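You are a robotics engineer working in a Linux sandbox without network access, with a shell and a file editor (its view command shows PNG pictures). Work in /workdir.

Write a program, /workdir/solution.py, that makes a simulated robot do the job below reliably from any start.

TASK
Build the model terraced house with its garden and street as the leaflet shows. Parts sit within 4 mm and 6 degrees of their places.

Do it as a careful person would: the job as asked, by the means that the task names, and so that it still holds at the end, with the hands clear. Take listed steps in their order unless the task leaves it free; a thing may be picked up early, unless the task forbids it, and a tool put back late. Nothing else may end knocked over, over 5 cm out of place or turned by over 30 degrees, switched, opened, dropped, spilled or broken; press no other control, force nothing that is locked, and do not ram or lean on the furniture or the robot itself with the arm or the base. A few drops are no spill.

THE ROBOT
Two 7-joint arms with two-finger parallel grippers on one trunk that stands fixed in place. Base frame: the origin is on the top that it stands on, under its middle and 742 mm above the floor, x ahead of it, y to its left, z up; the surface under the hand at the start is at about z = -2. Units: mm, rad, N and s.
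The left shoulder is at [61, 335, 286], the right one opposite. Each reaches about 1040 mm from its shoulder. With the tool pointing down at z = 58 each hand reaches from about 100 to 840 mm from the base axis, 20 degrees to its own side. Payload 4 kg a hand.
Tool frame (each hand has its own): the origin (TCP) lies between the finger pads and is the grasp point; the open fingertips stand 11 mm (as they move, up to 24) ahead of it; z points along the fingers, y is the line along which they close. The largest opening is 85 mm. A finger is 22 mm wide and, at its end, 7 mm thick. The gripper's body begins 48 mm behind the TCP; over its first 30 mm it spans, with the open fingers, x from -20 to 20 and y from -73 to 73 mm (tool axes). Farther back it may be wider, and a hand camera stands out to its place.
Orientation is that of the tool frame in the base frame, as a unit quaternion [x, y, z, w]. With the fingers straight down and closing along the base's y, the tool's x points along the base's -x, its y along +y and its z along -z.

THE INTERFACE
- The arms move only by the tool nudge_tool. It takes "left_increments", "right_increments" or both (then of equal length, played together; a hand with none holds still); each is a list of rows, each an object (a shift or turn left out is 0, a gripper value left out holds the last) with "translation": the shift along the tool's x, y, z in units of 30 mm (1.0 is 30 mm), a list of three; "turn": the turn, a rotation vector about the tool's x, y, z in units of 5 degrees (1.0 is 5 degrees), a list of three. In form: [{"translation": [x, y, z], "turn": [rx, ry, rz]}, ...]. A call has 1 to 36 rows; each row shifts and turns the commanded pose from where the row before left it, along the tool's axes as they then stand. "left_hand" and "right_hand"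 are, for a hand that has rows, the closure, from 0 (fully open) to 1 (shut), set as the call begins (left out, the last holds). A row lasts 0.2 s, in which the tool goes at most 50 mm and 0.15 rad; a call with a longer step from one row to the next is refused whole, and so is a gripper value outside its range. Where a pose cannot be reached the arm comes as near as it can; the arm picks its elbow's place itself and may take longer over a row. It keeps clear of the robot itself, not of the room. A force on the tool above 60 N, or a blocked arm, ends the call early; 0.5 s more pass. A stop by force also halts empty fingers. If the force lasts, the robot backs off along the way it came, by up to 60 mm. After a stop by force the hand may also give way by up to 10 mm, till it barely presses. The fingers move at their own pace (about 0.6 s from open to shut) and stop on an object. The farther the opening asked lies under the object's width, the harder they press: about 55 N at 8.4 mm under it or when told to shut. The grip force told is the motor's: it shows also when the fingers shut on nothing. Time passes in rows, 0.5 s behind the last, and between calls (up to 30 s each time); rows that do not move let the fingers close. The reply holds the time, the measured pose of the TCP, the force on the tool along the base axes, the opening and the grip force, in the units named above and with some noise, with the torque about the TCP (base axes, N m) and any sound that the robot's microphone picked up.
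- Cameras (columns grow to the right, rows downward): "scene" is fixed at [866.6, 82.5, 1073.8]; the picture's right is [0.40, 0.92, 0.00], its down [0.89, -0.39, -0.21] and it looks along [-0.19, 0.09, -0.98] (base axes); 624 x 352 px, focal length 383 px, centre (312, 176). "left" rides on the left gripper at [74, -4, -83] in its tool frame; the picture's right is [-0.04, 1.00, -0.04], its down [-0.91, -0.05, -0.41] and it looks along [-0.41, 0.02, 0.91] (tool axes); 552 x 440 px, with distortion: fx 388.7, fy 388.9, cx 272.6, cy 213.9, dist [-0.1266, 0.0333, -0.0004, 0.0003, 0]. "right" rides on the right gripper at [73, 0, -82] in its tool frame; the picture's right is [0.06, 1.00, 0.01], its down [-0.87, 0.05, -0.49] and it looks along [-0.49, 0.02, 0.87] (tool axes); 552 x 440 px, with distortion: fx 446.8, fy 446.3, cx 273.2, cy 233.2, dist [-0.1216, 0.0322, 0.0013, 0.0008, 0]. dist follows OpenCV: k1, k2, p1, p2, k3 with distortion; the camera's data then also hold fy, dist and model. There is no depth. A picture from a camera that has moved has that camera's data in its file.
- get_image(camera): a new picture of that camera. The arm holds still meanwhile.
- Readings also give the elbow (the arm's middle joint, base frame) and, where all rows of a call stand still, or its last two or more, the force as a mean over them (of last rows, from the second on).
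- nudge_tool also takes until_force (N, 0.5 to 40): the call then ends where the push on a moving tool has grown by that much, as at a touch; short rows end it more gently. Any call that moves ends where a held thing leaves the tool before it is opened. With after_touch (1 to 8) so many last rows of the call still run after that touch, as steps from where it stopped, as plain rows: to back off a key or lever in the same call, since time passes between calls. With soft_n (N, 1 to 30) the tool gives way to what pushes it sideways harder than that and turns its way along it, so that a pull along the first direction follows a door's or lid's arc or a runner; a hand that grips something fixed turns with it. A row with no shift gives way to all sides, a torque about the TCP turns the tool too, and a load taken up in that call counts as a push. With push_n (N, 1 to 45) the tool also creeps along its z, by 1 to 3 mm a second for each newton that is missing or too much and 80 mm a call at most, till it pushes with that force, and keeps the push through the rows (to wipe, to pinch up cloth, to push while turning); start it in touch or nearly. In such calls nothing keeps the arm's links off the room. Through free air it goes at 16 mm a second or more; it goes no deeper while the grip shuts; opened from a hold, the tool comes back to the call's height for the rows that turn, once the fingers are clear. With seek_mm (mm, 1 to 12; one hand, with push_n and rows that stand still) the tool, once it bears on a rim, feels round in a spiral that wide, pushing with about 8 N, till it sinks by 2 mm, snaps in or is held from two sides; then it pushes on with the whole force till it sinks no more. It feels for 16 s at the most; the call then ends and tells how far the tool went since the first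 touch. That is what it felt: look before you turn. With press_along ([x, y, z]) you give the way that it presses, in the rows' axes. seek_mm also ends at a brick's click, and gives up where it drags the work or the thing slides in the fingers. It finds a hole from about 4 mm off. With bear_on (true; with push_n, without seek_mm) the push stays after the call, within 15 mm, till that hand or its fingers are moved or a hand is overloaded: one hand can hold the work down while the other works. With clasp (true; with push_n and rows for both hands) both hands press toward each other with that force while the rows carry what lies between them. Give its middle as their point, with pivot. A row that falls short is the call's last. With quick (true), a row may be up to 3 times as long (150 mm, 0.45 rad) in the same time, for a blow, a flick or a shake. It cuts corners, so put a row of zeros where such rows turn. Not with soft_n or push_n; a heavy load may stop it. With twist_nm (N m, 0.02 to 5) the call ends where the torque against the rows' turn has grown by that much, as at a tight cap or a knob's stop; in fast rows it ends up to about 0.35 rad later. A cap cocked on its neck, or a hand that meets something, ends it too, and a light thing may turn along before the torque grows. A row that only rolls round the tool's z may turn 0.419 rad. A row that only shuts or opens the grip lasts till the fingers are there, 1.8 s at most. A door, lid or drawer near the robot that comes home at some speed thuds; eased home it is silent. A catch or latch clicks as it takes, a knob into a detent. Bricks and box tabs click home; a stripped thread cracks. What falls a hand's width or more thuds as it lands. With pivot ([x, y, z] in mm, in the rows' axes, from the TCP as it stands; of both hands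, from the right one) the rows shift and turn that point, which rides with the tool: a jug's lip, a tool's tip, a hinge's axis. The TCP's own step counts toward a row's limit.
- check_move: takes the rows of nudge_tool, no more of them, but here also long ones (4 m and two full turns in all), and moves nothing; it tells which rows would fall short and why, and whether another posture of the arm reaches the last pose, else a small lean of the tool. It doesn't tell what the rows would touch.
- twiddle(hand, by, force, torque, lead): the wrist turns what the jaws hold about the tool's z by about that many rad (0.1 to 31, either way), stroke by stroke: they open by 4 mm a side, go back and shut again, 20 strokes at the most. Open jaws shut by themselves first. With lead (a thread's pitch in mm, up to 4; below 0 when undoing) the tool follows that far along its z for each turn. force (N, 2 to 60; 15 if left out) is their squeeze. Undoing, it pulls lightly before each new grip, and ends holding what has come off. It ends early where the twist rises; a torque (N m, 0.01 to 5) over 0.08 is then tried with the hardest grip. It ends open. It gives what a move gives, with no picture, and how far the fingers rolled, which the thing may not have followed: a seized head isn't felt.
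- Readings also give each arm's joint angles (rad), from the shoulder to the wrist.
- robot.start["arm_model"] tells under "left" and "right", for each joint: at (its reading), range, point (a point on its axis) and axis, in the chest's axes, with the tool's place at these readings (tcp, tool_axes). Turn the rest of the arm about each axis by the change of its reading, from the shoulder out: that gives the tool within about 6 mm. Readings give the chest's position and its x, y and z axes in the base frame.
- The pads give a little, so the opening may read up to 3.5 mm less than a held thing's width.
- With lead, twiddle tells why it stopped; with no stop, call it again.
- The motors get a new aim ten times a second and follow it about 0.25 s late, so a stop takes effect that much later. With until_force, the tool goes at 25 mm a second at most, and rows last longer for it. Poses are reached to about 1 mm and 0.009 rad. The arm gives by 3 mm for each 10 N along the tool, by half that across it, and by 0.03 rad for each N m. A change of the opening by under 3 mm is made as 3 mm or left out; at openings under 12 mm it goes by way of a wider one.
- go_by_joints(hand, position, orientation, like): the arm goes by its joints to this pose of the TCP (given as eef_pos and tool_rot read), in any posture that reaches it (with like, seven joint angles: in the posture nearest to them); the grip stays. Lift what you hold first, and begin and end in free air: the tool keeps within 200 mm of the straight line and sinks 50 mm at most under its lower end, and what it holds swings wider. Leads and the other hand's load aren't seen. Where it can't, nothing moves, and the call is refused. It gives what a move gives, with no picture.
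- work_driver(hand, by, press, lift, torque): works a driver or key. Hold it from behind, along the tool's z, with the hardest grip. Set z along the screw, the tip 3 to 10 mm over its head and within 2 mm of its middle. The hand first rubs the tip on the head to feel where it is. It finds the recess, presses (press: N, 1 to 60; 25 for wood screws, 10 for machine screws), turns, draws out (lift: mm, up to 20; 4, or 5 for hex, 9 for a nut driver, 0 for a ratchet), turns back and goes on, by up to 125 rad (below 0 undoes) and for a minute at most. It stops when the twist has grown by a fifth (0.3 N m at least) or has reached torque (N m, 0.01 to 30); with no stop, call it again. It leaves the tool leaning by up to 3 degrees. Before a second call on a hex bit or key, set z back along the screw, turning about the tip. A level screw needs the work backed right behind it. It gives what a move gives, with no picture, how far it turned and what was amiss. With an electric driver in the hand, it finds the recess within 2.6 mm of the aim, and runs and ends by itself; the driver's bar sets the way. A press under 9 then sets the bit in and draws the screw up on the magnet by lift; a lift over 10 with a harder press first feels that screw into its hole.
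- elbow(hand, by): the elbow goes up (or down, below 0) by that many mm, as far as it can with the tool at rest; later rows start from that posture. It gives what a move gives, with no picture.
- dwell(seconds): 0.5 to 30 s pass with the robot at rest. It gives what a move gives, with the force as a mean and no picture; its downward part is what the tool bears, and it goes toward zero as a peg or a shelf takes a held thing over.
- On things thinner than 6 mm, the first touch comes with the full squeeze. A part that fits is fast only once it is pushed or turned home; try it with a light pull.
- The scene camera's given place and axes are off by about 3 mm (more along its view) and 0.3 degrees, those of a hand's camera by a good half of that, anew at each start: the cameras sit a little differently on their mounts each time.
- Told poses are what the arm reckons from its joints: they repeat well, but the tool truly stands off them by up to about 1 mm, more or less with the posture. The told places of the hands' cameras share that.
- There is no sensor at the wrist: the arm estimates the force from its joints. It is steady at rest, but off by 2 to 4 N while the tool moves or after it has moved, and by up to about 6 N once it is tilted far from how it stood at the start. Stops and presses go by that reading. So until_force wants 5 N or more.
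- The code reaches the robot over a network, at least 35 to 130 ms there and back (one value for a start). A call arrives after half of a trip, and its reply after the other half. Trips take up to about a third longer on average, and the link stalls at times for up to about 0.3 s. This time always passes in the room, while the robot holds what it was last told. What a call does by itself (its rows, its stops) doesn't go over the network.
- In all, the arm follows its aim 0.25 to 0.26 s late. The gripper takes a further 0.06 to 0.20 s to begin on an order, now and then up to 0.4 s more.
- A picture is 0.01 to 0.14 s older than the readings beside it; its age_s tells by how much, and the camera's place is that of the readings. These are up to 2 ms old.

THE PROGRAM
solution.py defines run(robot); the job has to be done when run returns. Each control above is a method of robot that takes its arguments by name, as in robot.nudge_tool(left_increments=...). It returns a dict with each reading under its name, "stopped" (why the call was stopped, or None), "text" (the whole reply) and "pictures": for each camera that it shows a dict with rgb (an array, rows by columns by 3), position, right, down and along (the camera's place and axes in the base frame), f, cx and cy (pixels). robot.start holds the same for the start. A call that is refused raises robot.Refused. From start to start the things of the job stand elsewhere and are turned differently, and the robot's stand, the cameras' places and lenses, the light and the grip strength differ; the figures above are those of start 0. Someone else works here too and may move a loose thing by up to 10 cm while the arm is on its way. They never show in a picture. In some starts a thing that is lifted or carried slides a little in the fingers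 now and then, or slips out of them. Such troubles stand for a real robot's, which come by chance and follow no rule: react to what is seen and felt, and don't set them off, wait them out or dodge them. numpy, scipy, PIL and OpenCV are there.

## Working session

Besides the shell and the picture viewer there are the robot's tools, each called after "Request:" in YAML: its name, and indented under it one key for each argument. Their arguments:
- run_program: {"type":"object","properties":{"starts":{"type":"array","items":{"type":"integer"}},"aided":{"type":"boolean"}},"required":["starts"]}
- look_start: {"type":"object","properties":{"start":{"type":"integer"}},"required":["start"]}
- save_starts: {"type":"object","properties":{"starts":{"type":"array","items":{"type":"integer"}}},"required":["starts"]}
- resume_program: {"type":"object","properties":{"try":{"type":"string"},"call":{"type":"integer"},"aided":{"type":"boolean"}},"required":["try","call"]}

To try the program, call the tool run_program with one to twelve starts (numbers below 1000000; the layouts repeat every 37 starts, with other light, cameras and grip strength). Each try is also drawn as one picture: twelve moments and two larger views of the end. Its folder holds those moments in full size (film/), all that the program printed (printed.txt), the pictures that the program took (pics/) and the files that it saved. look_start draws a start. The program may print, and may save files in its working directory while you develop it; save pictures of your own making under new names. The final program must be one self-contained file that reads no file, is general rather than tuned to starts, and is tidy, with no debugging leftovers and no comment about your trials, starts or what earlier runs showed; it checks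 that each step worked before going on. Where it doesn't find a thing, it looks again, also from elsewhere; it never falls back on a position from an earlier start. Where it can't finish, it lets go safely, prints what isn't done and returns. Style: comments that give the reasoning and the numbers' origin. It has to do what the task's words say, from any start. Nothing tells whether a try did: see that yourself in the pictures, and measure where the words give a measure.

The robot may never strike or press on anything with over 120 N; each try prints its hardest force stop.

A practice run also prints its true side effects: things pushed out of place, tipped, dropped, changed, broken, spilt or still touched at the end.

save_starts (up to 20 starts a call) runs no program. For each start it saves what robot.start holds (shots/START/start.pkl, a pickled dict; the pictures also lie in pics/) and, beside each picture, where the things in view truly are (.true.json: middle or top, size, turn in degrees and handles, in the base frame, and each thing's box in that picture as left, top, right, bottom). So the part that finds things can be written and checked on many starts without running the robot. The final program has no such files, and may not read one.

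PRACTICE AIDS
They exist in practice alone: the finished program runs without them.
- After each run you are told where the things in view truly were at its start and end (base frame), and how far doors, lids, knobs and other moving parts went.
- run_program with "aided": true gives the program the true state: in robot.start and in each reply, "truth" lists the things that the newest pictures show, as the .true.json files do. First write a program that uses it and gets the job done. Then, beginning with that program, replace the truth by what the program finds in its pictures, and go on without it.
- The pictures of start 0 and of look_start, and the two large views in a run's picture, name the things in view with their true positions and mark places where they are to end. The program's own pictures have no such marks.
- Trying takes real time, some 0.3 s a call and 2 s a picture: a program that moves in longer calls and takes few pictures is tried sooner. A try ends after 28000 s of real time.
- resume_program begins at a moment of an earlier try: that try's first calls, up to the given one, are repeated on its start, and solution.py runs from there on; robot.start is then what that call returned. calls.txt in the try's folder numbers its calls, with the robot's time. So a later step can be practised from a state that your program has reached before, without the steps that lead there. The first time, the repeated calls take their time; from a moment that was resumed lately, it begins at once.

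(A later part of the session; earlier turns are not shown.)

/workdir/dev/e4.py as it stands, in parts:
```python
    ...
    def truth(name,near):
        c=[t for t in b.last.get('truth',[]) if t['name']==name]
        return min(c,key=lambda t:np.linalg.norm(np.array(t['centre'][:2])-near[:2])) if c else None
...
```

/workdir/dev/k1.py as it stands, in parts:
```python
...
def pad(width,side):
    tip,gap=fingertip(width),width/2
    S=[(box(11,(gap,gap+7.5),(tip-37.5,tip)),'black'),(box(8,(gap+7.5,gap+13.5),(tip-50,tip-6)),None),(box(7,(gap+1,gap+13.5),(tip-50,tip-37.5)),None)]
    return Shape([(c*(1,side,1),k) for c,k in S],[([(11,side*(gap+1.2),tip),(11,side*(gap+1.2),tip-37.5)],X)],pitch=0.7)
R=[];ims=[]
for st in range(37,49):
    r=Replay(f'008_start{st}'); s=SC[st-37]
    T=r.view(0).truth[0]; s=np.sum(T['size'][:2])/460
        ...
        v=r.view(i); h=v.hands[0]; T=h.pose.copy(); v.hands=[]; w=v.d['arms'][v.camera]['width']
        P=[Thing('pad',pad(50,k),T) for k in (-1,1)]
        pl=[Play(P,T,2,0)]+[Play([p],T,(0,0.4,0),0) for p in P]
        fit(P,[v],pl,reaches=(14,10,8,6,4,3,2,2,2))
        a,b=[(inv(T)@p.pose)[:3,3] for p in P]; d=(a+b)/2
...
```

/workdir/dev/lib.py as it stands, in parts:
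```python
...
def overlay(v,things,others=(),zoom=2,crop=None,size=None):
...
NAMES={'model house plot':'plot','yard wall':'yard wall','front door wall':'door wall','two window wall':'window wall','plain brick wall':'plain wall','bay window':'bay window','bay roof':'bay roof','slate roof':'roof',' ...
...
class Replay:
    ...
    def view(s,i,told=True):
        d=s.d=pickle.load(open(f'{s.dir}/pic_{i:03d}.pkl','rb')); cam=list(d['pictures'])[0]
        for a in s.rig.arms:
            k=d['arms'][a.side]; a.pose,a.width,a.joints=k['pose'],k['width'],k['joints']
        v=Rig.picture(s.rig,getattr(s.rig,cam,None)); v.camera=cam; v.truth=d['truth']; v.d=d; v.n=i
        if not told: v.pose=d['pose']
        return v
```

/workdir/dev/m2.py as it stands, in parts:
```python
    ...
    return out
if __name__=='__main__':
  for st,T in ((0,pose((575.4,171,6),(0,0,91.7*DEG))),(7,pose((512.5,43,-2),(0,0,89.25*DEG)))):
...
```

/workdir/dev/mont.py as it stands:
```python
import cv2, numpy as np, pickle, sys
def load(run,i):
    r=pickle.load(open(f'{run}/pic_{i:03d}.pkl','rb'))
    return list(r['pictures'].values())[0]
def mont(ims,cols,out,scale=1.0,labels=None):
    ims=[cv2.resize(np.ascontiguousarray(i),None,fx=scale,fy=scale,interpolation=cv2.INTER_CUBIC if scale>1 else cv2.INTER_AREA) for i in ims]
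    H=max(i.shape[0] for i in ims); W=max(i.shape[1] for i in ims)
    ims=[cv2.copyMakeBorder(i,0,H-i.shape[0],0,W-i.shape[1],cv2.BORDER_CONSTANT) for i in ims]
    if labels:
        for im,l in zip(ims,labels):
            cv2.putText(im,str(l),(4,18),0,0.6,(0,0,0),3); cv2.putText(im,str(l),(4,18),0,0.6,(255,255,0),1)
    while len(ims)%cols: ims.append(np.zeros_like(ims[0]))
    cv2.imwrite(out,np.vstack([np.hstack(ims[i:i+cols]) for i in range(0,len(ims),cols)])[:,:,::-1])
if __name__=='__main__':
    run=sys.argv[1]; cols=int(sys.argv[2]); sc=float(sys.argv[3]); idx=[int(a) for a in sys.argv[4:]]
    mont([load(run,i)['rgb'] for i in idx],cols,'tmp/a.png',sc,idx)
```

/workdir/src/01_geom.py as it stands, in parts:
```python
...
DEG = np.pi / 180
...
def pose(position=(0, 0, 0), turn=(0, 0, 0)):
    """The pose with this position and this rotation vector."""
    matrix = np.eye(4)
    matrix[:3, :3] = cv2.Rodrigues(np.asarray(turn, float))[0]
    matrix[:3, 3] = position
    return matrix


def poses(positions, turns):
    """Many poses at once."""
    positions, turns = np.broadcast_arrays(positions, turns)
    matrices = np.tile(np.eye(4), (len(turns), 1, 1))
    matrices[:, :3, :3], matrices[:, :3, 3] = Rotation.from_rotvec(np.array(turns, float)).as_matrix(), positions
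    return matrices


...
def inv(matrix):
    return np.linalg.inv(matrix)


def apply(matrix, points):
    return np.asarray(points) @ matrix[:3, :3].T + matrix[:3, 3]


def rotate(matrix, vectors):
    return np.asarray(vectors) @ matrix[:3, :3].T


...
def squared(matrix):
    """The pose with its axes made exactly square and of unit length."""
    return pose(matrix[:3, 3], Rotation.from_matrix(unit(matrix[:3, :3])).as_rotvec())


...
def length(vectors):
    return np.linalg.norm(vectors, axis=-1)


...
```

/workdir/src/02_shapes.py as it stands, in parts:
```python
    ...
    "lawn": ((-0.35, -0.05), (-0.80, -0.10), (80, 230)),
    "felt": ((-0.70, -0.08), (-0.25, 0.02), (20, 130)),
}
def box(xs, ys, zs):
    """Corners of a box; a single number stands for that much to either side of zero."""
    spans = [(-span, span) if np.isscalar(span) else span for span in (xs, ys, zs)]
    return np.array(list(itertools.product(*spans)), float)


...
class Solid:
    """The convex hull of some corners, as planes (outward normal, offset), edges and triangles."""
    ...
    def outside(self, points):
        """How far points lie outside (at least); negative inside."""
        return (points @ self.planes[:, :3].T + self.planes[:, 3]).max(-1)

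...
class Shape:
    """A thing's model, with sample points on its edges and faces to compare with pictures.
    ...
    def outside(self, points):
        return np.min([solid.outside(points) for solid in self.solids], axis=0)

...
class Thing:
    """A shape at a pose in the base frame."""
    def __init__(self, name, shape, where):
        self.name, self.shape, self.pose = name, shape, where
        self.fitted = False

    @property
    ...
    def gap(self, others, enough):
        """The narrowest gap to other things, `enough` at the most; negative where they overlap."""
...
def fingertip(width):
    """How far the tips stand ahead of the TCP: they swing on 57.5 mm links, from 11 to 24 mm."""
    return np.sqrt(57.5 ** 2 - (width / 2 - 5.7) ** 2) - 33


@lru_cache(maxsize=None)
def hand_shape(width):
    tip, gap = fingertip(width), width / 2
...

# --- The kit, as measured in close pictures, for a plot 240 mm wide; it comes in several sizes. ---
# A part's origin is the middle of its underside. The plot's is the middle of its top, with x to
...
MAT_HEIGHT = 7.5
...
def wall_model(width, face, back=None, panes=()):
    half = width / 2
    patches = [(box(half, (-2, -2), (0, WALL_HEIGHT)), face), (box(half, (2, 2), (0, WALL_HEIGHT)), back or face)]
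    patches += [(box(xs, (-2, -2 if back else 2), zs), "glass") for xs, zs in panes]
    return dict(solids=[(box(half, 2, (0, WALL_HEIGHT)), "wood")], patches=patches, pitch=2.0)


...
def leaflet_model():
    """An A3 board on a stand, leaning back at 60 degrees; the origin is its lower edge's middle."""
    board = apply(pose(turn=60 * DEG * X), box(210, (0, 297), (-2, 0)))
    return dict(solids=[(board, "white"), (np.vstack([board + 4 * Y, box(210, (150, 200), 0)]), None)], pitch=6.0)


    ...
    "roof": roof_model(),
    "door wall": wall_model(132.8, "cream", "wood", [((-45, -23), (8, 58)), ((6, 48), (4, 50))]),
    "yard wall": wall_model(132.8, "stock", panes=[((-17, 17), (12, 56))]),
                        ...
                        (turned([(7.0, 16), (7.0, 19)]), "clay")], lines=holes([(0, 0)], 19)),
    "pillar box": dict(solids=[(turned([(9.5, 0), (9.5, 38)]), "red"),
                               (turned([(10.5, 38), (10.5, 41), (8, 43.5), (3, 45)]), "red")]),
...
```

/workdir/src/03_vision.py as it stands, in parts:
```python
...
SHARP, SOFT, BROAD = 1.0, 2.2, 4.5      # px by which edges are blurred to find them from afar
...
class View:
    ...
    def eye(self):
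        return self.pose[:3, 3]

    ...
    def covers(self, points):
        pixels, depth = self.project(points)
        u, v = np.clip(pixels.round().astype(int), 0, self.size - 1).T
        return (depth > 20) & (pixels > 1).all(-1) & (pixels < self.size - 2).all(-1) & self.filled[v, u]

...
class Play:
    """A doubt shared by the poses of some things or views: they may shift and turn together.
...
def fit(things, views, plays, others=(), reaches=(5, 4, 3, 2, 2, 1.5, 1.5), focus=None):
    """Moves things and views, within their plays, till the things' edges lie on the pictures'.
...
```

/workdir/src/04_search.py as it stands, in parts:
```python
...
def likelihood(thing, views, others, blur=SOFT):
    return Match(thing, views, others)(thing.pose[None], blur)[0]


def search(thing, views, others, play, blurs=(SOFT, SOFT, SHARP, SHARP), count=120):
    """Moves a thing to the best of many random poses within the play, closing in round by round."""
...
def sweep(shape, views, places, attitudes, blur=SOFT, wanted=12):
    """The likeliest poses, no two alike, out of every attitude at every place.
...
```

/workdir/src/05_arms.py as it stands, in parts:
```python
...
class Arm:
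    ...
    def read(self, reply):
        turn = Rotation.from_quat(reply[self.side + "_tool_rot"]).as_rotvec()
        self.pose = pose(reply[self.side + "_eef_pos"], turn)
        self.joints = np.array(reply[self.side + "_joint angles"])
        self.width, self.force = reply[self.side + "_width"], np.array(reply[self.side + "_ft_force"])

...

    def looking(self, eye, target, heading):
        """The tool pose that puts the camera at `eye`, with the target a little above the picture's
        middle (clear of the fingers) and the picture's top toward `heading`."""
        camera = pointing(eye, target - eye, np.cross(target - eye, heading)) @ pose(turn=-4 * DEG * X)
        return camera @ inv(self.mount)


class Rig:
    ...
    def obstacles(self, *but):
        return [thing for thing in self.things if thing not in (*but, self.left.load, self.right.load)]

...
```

View /workdir/tmp/a.png

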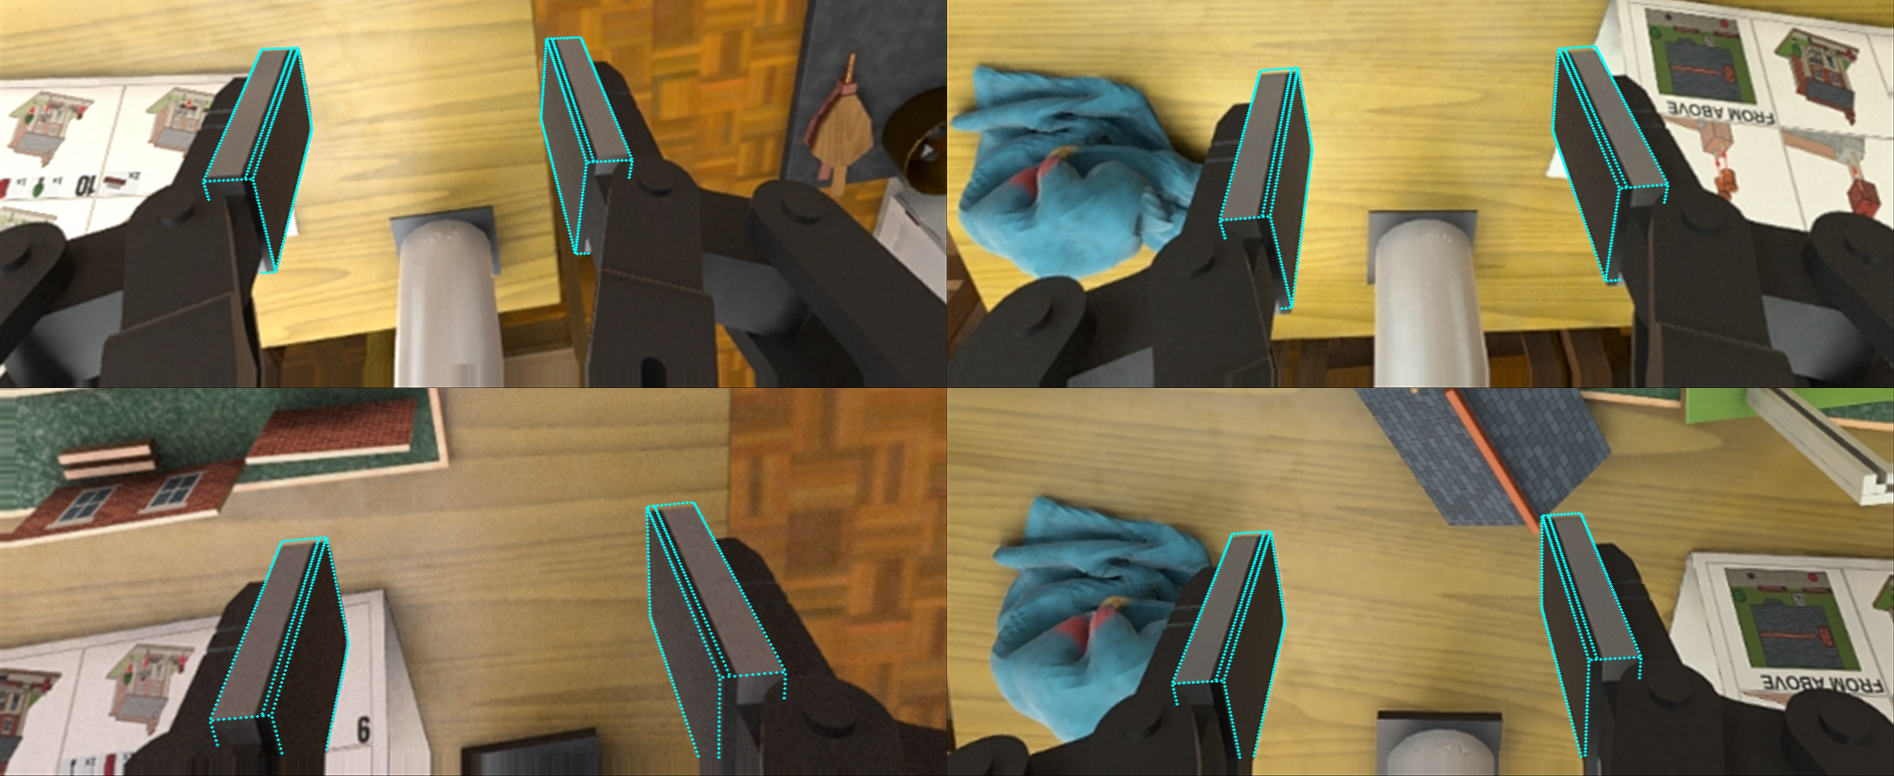

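```bash
cd /workdir/dev && python3 - <<'E'
s=open('k1.py').read()
s=s.replace("tip,gap=fingertip(width),width/2","tip,gap=fingertip(width)-0.9,width/2").replace("box(11,(gap,gap+7.5),(tip-37.5,tip))","box(10.5,(gap,gap+7.1),(tip-35.7,tip))").replace("(gap+7.5,","(gap+7.1,").replace("tip-37.5","tip-35.7").replace("(11,side*(gap+1.2)","(10.5,side*(gap+1.15)")
s=s.replace("pad(50,k)","pad(w,k)").replace("(0,0.4,0)","(0,0.001,0)").replace("        fit(P,[v],pl,reaches=(14,10,8,6,4,3,2,2,2))","""        both=Thing('p',Shape([(a.corners,a.colour) for p in P for a in p.shape.solids],pitch=0.7),T)
        m=search(both,[v],[],Play([],T,2,0),(BROAD,BROAD,SOFT,SOFT,SHARP,SHARP),300)
        for p in P: p.pose=both.pose
        fit(P,[v],pl,reaches=(3,2,2,1.5))""")
open('k1.py','w').write(s)
E
python3 k1.py
```

```text
37 1 [-0.83  0.19 -3.59  0.1   0.   -2.81  0.2   3.16 -0.46  0.59  0.  ] 0.991
37 10 [-1.54 -1.   -1.68 -0.6   0.   -1.62  0.89  1.64  0.55  0.04  0.84] 0.991
38 1 [-0.36  1.6  -3.65  0.1   0.   -1.69 -1.16  4.14 -0.43  0.46  0.69] 0.937
38 10 [-1.7   0.16  3.96 -0.4   0.   -2.09  0.63 -3.11 -1.66  0.85  1.18] 0.937
39 1 [-0.83  0.3  -3.18 -0.5  -0.   -2.49  0.03  4.08 -0.73  0.35  1.06] 0.946
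39 10 [-0.72  0.06 -2.31 -0.5   0.   -1.62  0.46  1.92 -0.06  0.32  0.07] 0.946
40 1 [-2.14  1.68  3.89  0.    0.    0.7  -2.71 -3.92  1.23 -1.1   0.55] 0.963
40 10 [ 0.44 -1.4   0.74 -0.4   0.    1.72  1.22  0.74  1.1  -0.2   1.36] 0.963
41 1 [-1.51  1.58  0.42 -0.1   0.   -0.56 -1.28 -0.85  0.66  0.32  0.12] 0.941
41 10 [-0.16 -0.64 -1.33 -0.4   0.    0.23  1.09  2.03  0.79  0.39  0.86] 0.941
42 1 [-2.44  2.14 -0.15  0.    0.   -2.   -2.62 -0.39  0.5  -0.67  0.29] 0.996
42 10 [-1.19 -1.48 -2.01 -0.4   0.   -1.44  1.69  3.19  0.36  0.16  1.78] 0.996
43 1 [ 0.04  0.48 -4.14  0.    0.   -0.27 -1.56  3.12  0.84 -0.72 -0.83] 0.989
43 10 [ 0.48 -1.85 -1.79 -0.4  -0.    0.08  1.98  2.69  0.15  0.04  0.93] 0.989
44 1 [-1.59  1.73 -0.55 -0.5   0.   -1.01 -1.34  1.12  0.82  0.23  1.21] 0.926
44 10 [-1.84  1.93  1.55 -0.5   0.   -0.4  -1.34 -2.06  0.8   0.76 -0.18] 0.926
45 1 [-0.99 -0.2  -0.18 -0.3   0.   -0.52  0.37 -0.59  0.48  0.19 -0.45] 0.943
45 10 [-2.76  0.04  0.72 -0.3   0.   -2.81 -0.38  0.22 -0.44 -0.46  1.8 ] 0.943
46 1 [-1.4   0.72 -1.08  0.1   0.   -0.35 -1.04 -0.08  1.25 -0.17 -0.59] 0.976
46 10 [ 0.08  0.53 -1.79 -0.4   0.    1.37 -0.86  2.43  1.97 -0.16  0.85] 0.976
47 1 [-1.76  0.72 -1.16  0.1   0.   -2.09 -0.81  0.32 -0.   -0.31 -0.28] 0.963
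47 10 [-0.79 -0.55  0.99 -0.4  -0.    0.56  0.55 -0.09  1.05 -0.02  1.08] 0.963
48 1 [-3.73  1.23  3.66 -0.5   0.   -1.37 -1.57 -3.77  0.84 -0.21  0.92] 0.978
48 10 [-0.01 -1.25  0.41 -0.5   0.    1.24  1.1   1.27  1.13 -0.15  1.69] 0.978
[-1.14  0.28 -0.51 -0.28  0.   -0.8  -0.27  0.72  0.45  0.02  0.62]
[1.02 1.14 2.23 0.24 0.   1.3  1.28 2.27 0.77 0.46 0.74]
L-R [0.81 1.71 0.38 0.06 0.22 0.8 ] [1.26 1.59 3.46 0.71 0.48 1.01]
```

```bash
cd /workdir && python3 - <<'E'
s=open('src/02_shapes.py').read()
s=s.replace('''# --- The kit,''','''def pads_shape(width):
    """The two pads as they look, which is a little smaller than they are to the touch."""
    pad = box(10.5, (width / 2, width / 2 + 7.1), (-36.6, -0.9)) + fingertip(width) * Z
    rest = [box(8, (width / 2 + 7.1, width / 2 + 13.5), (-50, -7)), box(7, (width / 2 + 1, width / 2 + 13.5), (-50, -36.6))]
    return Shape([(corners * (1, side, 1), colour) for side in (-1, 1) for corners, colour in
                  [(pad, "tiles")] + [(block + fingertip(width) * Z, None) for block in rest]], pitch=0.7)


# --- The kit,''')
s=s.replace('''    "felt": (''','''    "paper": ((-0.12, 0.15), (-0.25, 0.10), (140, 255)),
    "print": ((-0.05, 0.90), (-0.55, 0.10), (20, 220)),
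    "felt": (''').replace('[(board, "white")','[(board, "paper")')
s=s.replace('''    "door wall":''','''    "long wall": wall_model(132.8, "print"),
    "door wall":''')
s=s.replace('''@lru_cache(maxsize=None)
def model(''','''ROUND = ("pot", "pillar box", "tree", "lamp")
ONE_WAY = ("plot", "mat", "leaflet", "roof", "door wall", "bay window", "bay roof")


def period(name):
    """The turn about its own z after which a thing is the same again."""
    return 0.0 if name in ROUND else 2 * np.pi if name in ONE_WAY else np.pi


@lru_cache(maxsize=None)
def model(''')
s=s.replace("        self.fitted = False\n","        self.merit = 0.0                                 # how well it matched the pictures\n")
open('src/02_shapes.py','w').write(s)
s=open('src/05_arms.py').read()
s=s.replace('''    def looking(self''','''    def trim_camera(self, view):
        """Corrects the camera's told place, which is off by up to 4 mm, by where it sees the pads."""
        pads, view.hands = Thing("pads", pads_shape(self.width), self.pose), []
        search(pads, [view], [], Play([], self.pose, 2, 0), (BROAD, BROAD, SOFT, SOFT, SHARP, SHARP), 300)
        fit([pads], [view], [Play([pads], self.pose, 2, 0)], reaches=(3, 2, 2, 1.5))
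        self.trim = self.trim @ inv(view.pose) @ self.pose @ inv(pads.pose) @ view.pose

    def looking(self''')
open('src/05_arms.py','w').write(s)
s=open('src/04_search.py').read()
s+='''

def spun(shape, attitude, span, step):
    """An attitude, set on z = 0 with its middle over the origin, at headings `step` mm apart at its rim."""
    corners = rotate(attitude, shape.corners - shape.middle)
    standing = pose(-corners[:, 2].min() * Z) @ attitude @ pose(-shape.middle)
    count = max(1, round(span * length(corners[:, :2]).max() / step))
    return poses(np.zeros(3), np.outer(np.arange(count) * span / count, Z)) @ standing


def toppled(shape, down):
    """The attitude in which a shape comes to rest once it has fallen toward one of its own directions."""
    planes = Solid(shape.corners, None).planes
    for _ in range(4):
        down = planes[np.argmin(-(planes @ np.r_[shape.middle, 1]) / np.maximum(planes[:, :3] @ down, 1e-6)), :3]
    return pose(turn=Rotation.align_vectors(-Z, down)[0].as_rotvec())


def lattice(half_x, half_y, step):
    return np.array(list(itertools.product(np.arange(-half_x, half_x, step), np.arange(-half_y, half_y, step), [0.0])))
'''
open('src/04_search.py','w').write(s)
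E
cat > src/06_finder.py <<'E'


# ---------------------------------------------------------------------------------------------
# Finding the things
# ---------------------------------------------------------------------------------------------

class Unfinished(Exception):
    """Something stands in the way of the job that the program cannot put right."""


# What the kit holds. Large things are looked for first, so that none is taken for a smaller one.
KIT = {"roof": 1, "long wall": 4, "plain wall": 4, "bay window": 1, "bay roof": 1, "railing": 2, "pillar box": 1,
       "stack": 1, "path": 1, "tree": 1, "lamp": 1, "pot": 2}
LONG_WALLS = ("door wall", "yard wall", "window wall", "window wall")
FOUND = 0.25


class Table(Rig):
    """The arms and what is known of the things on the table."""

    def __init__(self, robot):
        super().__init__(robot)
        self.scale = 0.96                                # the middle of the kit's sizes, till measured
        self.plot = self.mat = self.leaflet = None

    def find_large(self, name, view, middle, half_sides, step):
        """Roughly finds the plot, the mat or the leaflet in the scene camera's view."""
        shape = model(name, 1.0 if name == "leaflet" else self.scale)
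        trials = sweep(shape, [view], lattice(*half_sides, step) + middle,
                       spun(shape, np.eye(4), 2 * np.pi, 1.4 * step), SOFT if step < 10 else BROAD, 6)
        found = [Thing(name, shape, where) for where in trials]
        for thing in found:
            play = Play([], thing.pose, (6, 6, 3), (0, 0, 1.5), 0.02 * (name != "leaflet"))
            thing.merit = search(thing, [view], self.things, play, (BROAD, SOFT, SOFT, SHARP, SHARP))
        self.things.append(max(found, key=lambda thing: thing.merit))
        return self.things[-1]

    def lay_out(self, view):
        self.things = []
        self.plot = self.find_large("plot", view, 550 * X, (280, 450), 8)
        beside = self.plot.pose[:3, 3] * (1, 1, 0)
        self.mat = self.find_large("mat", view, beside - MAT_HEIGHT * Z, (160, 300), 12)
        self.leaflet = self.find_large("leaflet", view, beside - 300 * X - MAT_HEIGHT * Z, (220, 450), 12)

    def measure_kit(self, views):
        """Fits the plot, the mat and the leaflet to the hands' views. The plot gives the kit's size."""
        plot, mat, leaflet = self.plot, self.mat, self.leaflet
        rounds = (BROAD, BROAD, SOFT, SOFT, SHARP, SHARP)
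        for spread in (1.0, 0.3):
            search(plot, views, [], Play([], plot.pose, 7 * spread, (0, 0, spread), 0.015 * spread), rounds, 250)
        fit([plot], views, [Play([plot], plot.pose, 3, (0, 0, 1), 0.02)]
            + [Play([view], view.pose, 0.4, 0.15) for view in views], reaches=(3, 2, 2, 1.5))
        self.scale = round(self.scale * length(plot.pose[:3, 0]), 4)
        for thing in (plot, mat):
            thing.shape, thing.pose = model(thing.name, self.scale), squared(thing.pose)
        mat.pose[2, 3] = plot.corners[:, 2].min()
        leaflet.pose[2, 3] = mat.corners[:, 2].min()
        for spread in (1.0, 0.3):
            search(mat, views, [plot], Play([], mat.pose, (8 * spread, 8 * spread, 0), (0, 0, spread)), rounds)
            search(leaflet, views, [plot], Play([], leaflet.pose, (15 * spread, 40 * spread, 0), (0, 0, 4 * spread)),
                   rounds, 300)
        self.things.append(Thing("table", Shape([(box(900, 900, (-30, 0)), "wood")], pitch=100), leaflet.pose.copy()))

    def past_rim(self, points):
        """How far points lie outside the mat, seen from above; negative on it."""
        return (np.abs(apply(inv(self.mat.pose), points)) - self.mat.shape.high)[..., :2].max(-1)

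    def on_ground(self, points):
        """The points on the mat, or on the table beside it, that lie under these."""
        points = np.array(points, float)
        points[..., 2] = self.mat.pose[2, 3] - MAT_HEIGHT * self.scale * (self.past_rim(points) > 0)
        return points

    def resting_play(self, thing, mm):
        """The play of a part on the ground. It may be tilted if it is on the mat's rim or has fallen."""
        rim = self.past_rim(thing.corners)
        tilts = rim.min() < 1 < rim.max() or thing.pose[2, 2] < np.cos(1.5 * DEG)
        turn = mm / thing.shape.radius / DEG
        return Play([thing], pose(thing.middle), (mm, mm, mm if tilts else 0.4), (turn * tilts, turn * tilts, turn))

    def candidates(self, name, views, places, attitudes, others, wanted):
        """Likely poses for a part, best first, that none of the other things has taken."""
        shape, found = model(name, self.scale), []
        for other in others:
            local = apply(inv(other.pose), places + 5 * Z)
            inside = ((local > other.shape.low) & (local < other.shape.high)).all(1)
            inside[inside] = other.shape.outside(local[inside]) < -1
            places = places[~inside]
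        for attitude in attitudes:
            span = period(name) if attitude[2, 2] > 0.999 else 2 * np.pi
            found += [Thing(name, shape, where) for where in
                      sweep(shape, views, places, spun(shape, attitude, span, 5), wanted=wanted)]
        for thing in found:
            thing.merit = search(thing, self.showing(thing, views), others, self.resting_play(thing, 2), (SOFT,) * 3, 60)
        return sorted(found, key=lambda thing: -thing.merit)

    @staticmethod
    def showing(thing, views):
        """The four nearest views that have a thing in them."""
        views = [view for view in views if view.covers(np.vstack([thing.corners, thing.middle])).any()]
        return sorted(views, key=lambda view: length(view.eye - thing.middle))[:4]

    def refine(self, thing, views):
        others, views = self.obstacles(thing), self.showing(thing, views)
        search(thing, views, others, self.resting_play(thing, 1.5))
        fit([thing], views, [self.resting_play(thing, 1.5)], others, (3, 2, 2))
        thing.merit = likelihood(thing, views, others)

    def find_parts(self, views, beyond):
        """Looks for the parts not found yet, on the mat and so far beyond it."""
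        places = self.on_ground(apply(self.mat.pose, lattice(*(self.mat.shape.high[:2] + beyond), 4)))
        for name, count in self.missing().items():
            found = self.candidates(name, views, places, [np.eye(4)], self.things, 4 + 5 * count)
            dbg = []
            for thing in found:
                if thing.gap([other for other in self.things if other.name not in ("mat", "table")], 0) > -1.5:
                    dbg.append(thing.merit)
                    if count and thing.merit > FOUND:
                        self.things.append(thing)
                        self.refine(thing, views)
                        count -= 1
            self.dbg[name] = dbg

    def missing(self):
        names = ["long wall" if thing.name in LONG_WALLS else thing.name for thing in self.things]
        return {name: count - names.count(name) for name, count in KIT.items() if names.count(name) < count}
E
cat > dev/f2.py <<'E'
from lib import *
def survey(run,parts=True):
    r=Replay(run); g=r.rig=Table(r); g.dbg={}; t=time.time()
    sv=r.view(0); g.lay_out(sv)
    g.right.trim_camera(r.view(1)); g.left.trim_camera(r.view(10))
    V=[r.view(i) for i in range(2,19) if i!=10]; g.measure_kit(V); t1=time.time()
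    if parts: g.find_parts(V,90)
    print(run,'time',round(t1-t,1),round(time.time()-t1,1),'scale',g.scale,round(np.sum(sv.truth[0]['size'][:2])/460,3))
    return r,g,V,sv
def compare(g,V):
    T={}
    for v in V:
        for t in v.truth: T[t['name'],round(t['centre'][0]/8),round(t['centre'][1]/8)]=t
    for t in T.values():
        n=NAMES.get(t['name'],t['name']); c=np.array(t['centre'])
        C=[x for x in g.things if x.name==n or (x.name=='long wall' and n in LONG_WALLS) or x.name in n]
        if not C: print('  NONE',t); continue
        x=min(C,key=lambda x:length(x.middle-c)); p=period(x.name)/DEG; dy=(np.arctan2(x.pose[1,0],x.pose[0,0])/DEG-t['yaw']+p/2)%p-p/2 if p else 0
        tilt=np.arccos(min(1,x.pose[2,2]))/DEG
        if length(x.middle-c)>2.5 or abs(dy)>2 or abs(tilt-t['tilt'])>2: print('  OFF',n,c,x.middle-c,round(dy,1),round(tilt,1),t['tilt'],round(x.merit,2))
if __name__=='__main__':
    ims=[]
    for st in sys.argv[2:]:
        r,g,V,sv=survey(f'008_start{st}'); compare(g,[sv]+V)
        print('  ',' '.join(f"{n[:7]}:{d[KIT[n]-1]:.2f}/{(d+[0])[KIT[n]]:.2f}".replace('0.','.') for n,d in g.dbg.items() if len(d)>=KIT[n]),flush=True)
        pickle.dump(([(t.name,t.pose) for t in g.things],g.scale,[a.trim for a in g.arms]),open(f'../tmp/w{st}.pkl','wb'))
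        for t in g.things:
            if t.name in ('tree','lamp','pillar box','railing','leaflet'): ims.append(overlay((g.showing(t,V)+V)[t.name!='leaflet'],[t],g.things,crop=True,size=260))
    mont(ims,6,f'../tmp/{sys.argv[1]}.png')
E
cd dev; export OMP_NUM_THREADS=1; (python3 f2.py a 37 38 39 40 41 42 > ../tmp/o1 2>&1 &  python3 f2.py b 43 44 45 46 47 48 > ../tmp/o2 2>&1; wait); cat ../tmp/o1 ../tmp/o2
```

```text
008_start37 time 4.4 17.2 scale 0.9952 0.991
  OFF window wall [455. -53.  38.] [87.85 21.68 -2.19] 12.3 0.0 0 0.73
  OFF plain wall [ 602. -196.   38.] [72.98  2.61 -0.35] -2.1 0.0 0 0.7
  OFF plain wall [ 459. -208.   38.] [50.49 12.03  0.12] -2.7 0.0 0 0.74
  OFF bay roof [600. 341.  12.] [ 1.33  1.22 -2.48] -0.6 0.0 0 0.74
  OFF roof [443. 411.  49.] [0.89 1.7  2.85] 0.1 0.6 0 0.64
  OFF pot [720. 243.  16.] [ 1.08  0.26 -3.06] 0 0.0 0 0.71
   roof:.63/.00 long wa:.71/.63 plain w:.72/.70 bay win:.72/.51 bay roo:.75/.61 railing:.60/.33 pillar :.37/.01 stack:.76/.63 path:.67/.66 tree:.55/.10 lamp:.34/.07 pot:.65/.20
008_start38 time 4.0 17.7 scale 0.9389 0.937
  OFF plain wall [ 507. -277.   30.] [-22.79  20.54   1.16] 4.1 0.0 0 0.74
  OFF plain wall [ 578. -284.   30.] [-93.79  27.54   1.16] -15.9 0.0 0 0.74
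  OFF plain wall [ 404. -274.   30.] [80.21 17.54  1.16] -8.9 0.0 0 0.74
  OFF roof [393. 324.  39.] [-1.84  0.46  2.2 ] -0.1 6.0 6 0.67
  OFF path [649. 525.  -3.] [-329.43 -189.16    0.36] -57.5 0.0 0 0.65
   roof:.54/.00 long wa:.73/.69 plain w:.70/.70 bay win:.76/.37 bay roo:.75/.72 railing:.59/.50 pillar :.49/.01 stack:.74/.62 path:.66/.61 tree:.53/.12 lamp:.39/.08 pot:.70/.21
008_start39 time 4.8 20.2 scale 0.9471 0.946
  OFF window wall [477. -33.  37.] [-0.17 -0.79  2.46] -0.2 0.0 0 0.83
  OFF plain wall [ 673. -167.   37.] [-92.7  -18.48   1.27] -2.4 0.0 0 0.78
  OFF plain wall [ 492. -166.   37.] [45.27 -9.69  0.92] 16.7 0.0 0 0.74
  OFF bay roof [431. 558.  12.] [  38.48 -161.22   35.73] 12.8 1.0 0 0.62
  OFF stack [619. 554.  18.] [ -71.46 -943.42   -8.13] -75.7 13.2 0 0.39
  NONE {'name': 'tiled path', 'centre': [538.0, 629.0, 4.0], 'size': [25.0, 40.0, 9.0], 'yaw': -88.0, 'tilt': 0, 'foot_top_z': [-1.0, 8.0]}
   roof:.60/.00 long wa:.80/.72 plain w:.76/.74 bay win:.80/.62 railing:.58/.41 pillar :.46/.00 stack:.46/.32 path:.23/.20 tree:.59/.04 lamp:.04/.04 pot:.55/.24
008_start40 time 4.7 20.6 scale 0.9677 0.963
  OFF door wall [ 589. -126.   34.] [ 1.2  -1.52 -2.8 ] 0.5 0.0 0 0.83
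  OFF window wall [ 532. -133.   34.] [ 1.66 -1.14 -3.13] 0.6 0.0 0 0.84
  OFF plain wall [ 672. -274.   34.] [-85.26  10.1   -1.1 ] -13.6 0.0 0 0.79
  OFF plain wall [ 437. -268.   34.] [ 83.67 -19.65  -1.48] 4.4 0.0 0 0.8
  OFF roof [499. 316.  44.] [-0.56  2.67 -0.09] -0.4 1.1 0 0.53
  OFF pot [617. 247.  11.] [ 1.72  0.75 -1.83] 0 0.0 0 0.69
   roof:.54/.00 long wa:.77/.63 plain w:.73/.73 bay win:.72/.59 bay roo:.59/.34 railing:.65/.45 pillar :.40/.01 stack:.74/.38 path:.66/.65 tree:.62/.04 lamp:.32/.06 pot:.63/.28
008_start41 time 4.8 23.9 scale 0.9435 0.941
  OFF yard wall [475. -56.  32.] [-67.16  10.83  -2.05] -4.4 0.0 0 0.77
  OFF door wall [574. -54.  32.] [44.86 -0.46 -1.14] 6.1 0.0 0 0.81
  OFF plain wall [ 620. -196.   32.] [-40.53  16.83  -1.69] 18.3 0.0 0 0.77
  OFF plain wall [ 467. -198.   32.] [ 1.9  -0.87 -2.08] 0.6 0.0 0 0.74
  OFF roof [498. 409.  42.] [-0.58  2.11  1.24] 0.1 1.2 0 0.69
  OFF pot [678. 203.  10.] [ 1.58  0.88 -1.95] 0 0.0 0 0.63
  OFF path [709. 541.   6.] [0.99 0.4  2.4 ] 0.2 0.0 0 0.65
   roof:.68/.00 long wa:.76/.71 plain w:.71/.70 bay win:.74/.29 bay roo:.76/.62 railing:.54/.54 pillar :.33/.02 stack:.67/.67 path:.59/.55 tree:.55/.01 lamp:.40/.10 pot:.60/.17
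008_start42 time 4.9 27.0 scale 1.001 0.996
  OFF yard wall [ 495. -147.   38.] [ 0.83 -0.56 -2.83] -0.3 0.0 0 0.82
  OFF window wall [ 623. -176.   38.] [ 0.86 -1.51 -1.88] -0.6 0.0 0 0.81
  OFF window wall [ 567. -154.   38.] [ 0.38 -1.55 -2.8 ] -0.3 0.0 0 0.81
  OFF plain wall [ 639. -306.   38.] [-114.94    5.59   -1.54] 13.8 0.0 0 0.79
  OFF bay window [651. 201.  28.] [ 2.1   0.62 -2.01] 0.4 0.0 0 0.82
  OFF bay roof [710. 257.  11.] [ 2.79  0.6  -2.62] 0.3 0.0 0 0.75
  OFF stack [632. 338.  17.] [ 2.16  1.16 -1.25] -0.3 0.0 0 0.76
  OFF pot [688.  76.  15.] [ 1.79 -0.24 -2.81] 0 0.0 0 0.71
  OFF pot [671.  17.  15.] [ 2.24 -0.36 -2.79] 0 0.0 0 0.73
  OFF railing [734. 142.  21.] [ 1.68  0.87 -1.25] 0.2 9.8 0 0.7
   roof:.63/.00 long wa:.73/.62 plain w:.74/.73 bay win:.83/.49 bay roo:.75/.49 railing:.54/.50 pillar :.18/.14 stack:.76/.31 path:.66/.21 tree:.55/.02 lamp:.40/.08 pot:.72/.23
008_start43 time 4.2 17.6 scale 0.9931 0.989
  OFF door wall [ 539. -183.   34.] [ 1.33 -1.16 -3.28] -0.1 0.0 0 0.73
  OFF plain wall [ 404. -343.   34.] [102.32   9.78  -1.37] -9.0 0.0 0 0.81
  OFF roof [404. 273.  45.] [1.79 1.53 2.36] 0.0 1.0 0 0.59
  OFF path [631. 450.   7.] [-240.56  -84.14   -7.6 ] 2.1 0.0 0 0.28
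   roof:.59/.00 long wa:.67/.64 plain w:.72/.72 bay win:.81/.58 bay roo:.67/.57 railing:.65/.39 pillar :.41/.02 stack:.49/.19 path:.28/.27 tree:.43/.06 lamp:.29/.03 pot:.64/.14
008_start44 time 4.3 27.0 scale 0.9326 0.926
  OFF door wall [ 541. -166.   28.] [ 1.96 -1.49 -1.29] -0.2 0.0 0 0.77
  OFF window wall [ 578. -176.   28.] [ 1.59 -1.3  -1.72] -0.1 0.0 0 0.82
  OFF window wall [ 446. -160.   28.] [ 1.2  -1.54 -1.87] 0.3 0.0 0 0.84
  OFF plain wall [ 573. -308.   28.] [-58.86  10.74   0.12] 3.7 0.0 0 0.78
  OFF plain wall [ 393. -299.   28.] [67.9  -1.62 -0.07] 0.3 0.0 0 0.75
  OFF bay window [497. 216.  20.] [ 1.13  1.4  -2.41] -0.1 0.0 0 0.8
  OFF pot [656. -45.   7.] [ 1.88 -0.43 -2.67] 0 0.0 0 0.63
   roof:.65/.00 long wa:.74/.71 plain w:.74/.74 bay win:.78/.61 bay roo:.76/.75 railing:.50/.50 pillar :.29/.04 stack:.71/.53 path:.44/.44 tree:.51/.01 lamp:.33/.11 pot:.63/.23
008_start45 time 4.8 24.4 scale 0.9453 0.943
  OFF plain wall [ 679. -272.   36.] [-37.81  28.19  -1.24] 2.7 0.0 0 0.83
  OFF path [503. 492.  10.] [ 0.91 -0.47  2.84] 0.5 8.5 0 0.61
   roof:.62/.00 long wa:.79/.77 plain w:.78/.76 bay win:.74/.49 bay roo:.75/.57 railing:.57/.48 pillar :.43/.02 stack:.67/.32 path:.60/.15 tree:.52/.07 lamp:.27/.05 pot:.67/.27
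008_start46 time 4.5 22.6 scale 0.9816 0.976
  OFF door wall [639. -87.  37.] [ 1.84 -1.11 -1.42] -0.2 0.0 0 0.82
  OFF window wall [432. -53.  37.] [-0.41 -1.24 -3.54] -0.0 0.0 0 0.71
  OFF window wall [517. -76.  37.] [ 1.09 -0.89 -2.81] 0.3 0.0 0 0.77
  OFF plain wall [ 456. -198.   37.] [37.76 -5.36 -2.33] -3.7 0.0 0 0.72
  OFF plain wall [ 493. -202.   37.] [ 0.76 -1.36 -2.33] -0.7 0.0 0 0.72
  OFF bay roof [608. 376.  10.] [ 2.37  1.56 -1.49] 0.2 0.0 0 0.79
  OFF stack [640. 440.  17.] [ 2.72  2.17 -0.93] 0.1 0.0 0 0.75
  OFF pot [ 554. -105.   14.] [ 0.74 -1.87 -1.55] 0 0.0 0 0.67
  OFF path [558. 558.  10.] [-100.73 -226.27   -1.07] -62.6 0.0 0 0.63
  OFF railing [739. 395.  20.] [3.05 0.71 3.09] 0.4 1.2 0 0.67
   roof:.65/.00 long wa:.62/.62 plain w:.66/.63 bay win:.78/.66 bay roo:.79/.46 railing:.62/.28 pillar :.23/.09 stack:.75/.65 path:.65/.63 tree:.62/.02 lamp:.36/.08 pot:.67/.21
008_start47 time 4.4 21.2 scale 0.9657 0.963
  OFF plain wall [ 659. -265.   39.] [-83.54  -5.46  -1.96] 12.7 0.0 0 0.75
  OFF plain wall [ 479. -268.   39.] [96.46 -2.46 -1.96] 23.7 0.0 0 0.75
  OFF plain wall [ 534. -269.   39.] [41.46 -1.46 -1.96] 17.7 0.0 0 0.75
  OFF stack [421. 409.  19.] [0.81 0.69 1.05] -0.2 5.5 0 0.64
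   roof:.57/.00 long wa:.77/.69 plain w:.74/.74 bay win:.73/.45 bay roo:.68/.59 railing:.56/.46 pillar :.47/.03 stack:.64/.60 path:.51/.37 tree:.53/.07 lamp:.33/.09 pot:.74/.24
008_start48 time 4.2 17.7 scale 0.9815 0.978
  OFF yard wall [ 655. -160.   32.] [  1.88 -17.89  -0.9 ] 0.2 0.0 0 0.7
  OFF door wall [ 434. -127.   32.] [95.44 -3.95 -0.6 ] -11.2 0.0 0 0.73
  OFF plain wall [ 655. -288.   32.] [-52.42  11.43   0.8 ] 4.0 0.0 0 0.72
  OFF plain wall [ 445. -269.   32.] [71.04 -6.65  0.19] -0.3 0.0 0 0.73
  OFF roof [491. 334.  43.] [0.68 0.97 2.34] 0.0 2.2 0 0.7
   roof:.70/.00 long wa:.69/.68 plain w:.66/.65 bay win:.73/.35 bay roo:.64/.55 railing:.65/.51 pillar :.33/.00 stack:.68/.63 path:.68/.68 tree:.47/.15 lamp:.31/.04 pot:.62/.20
```

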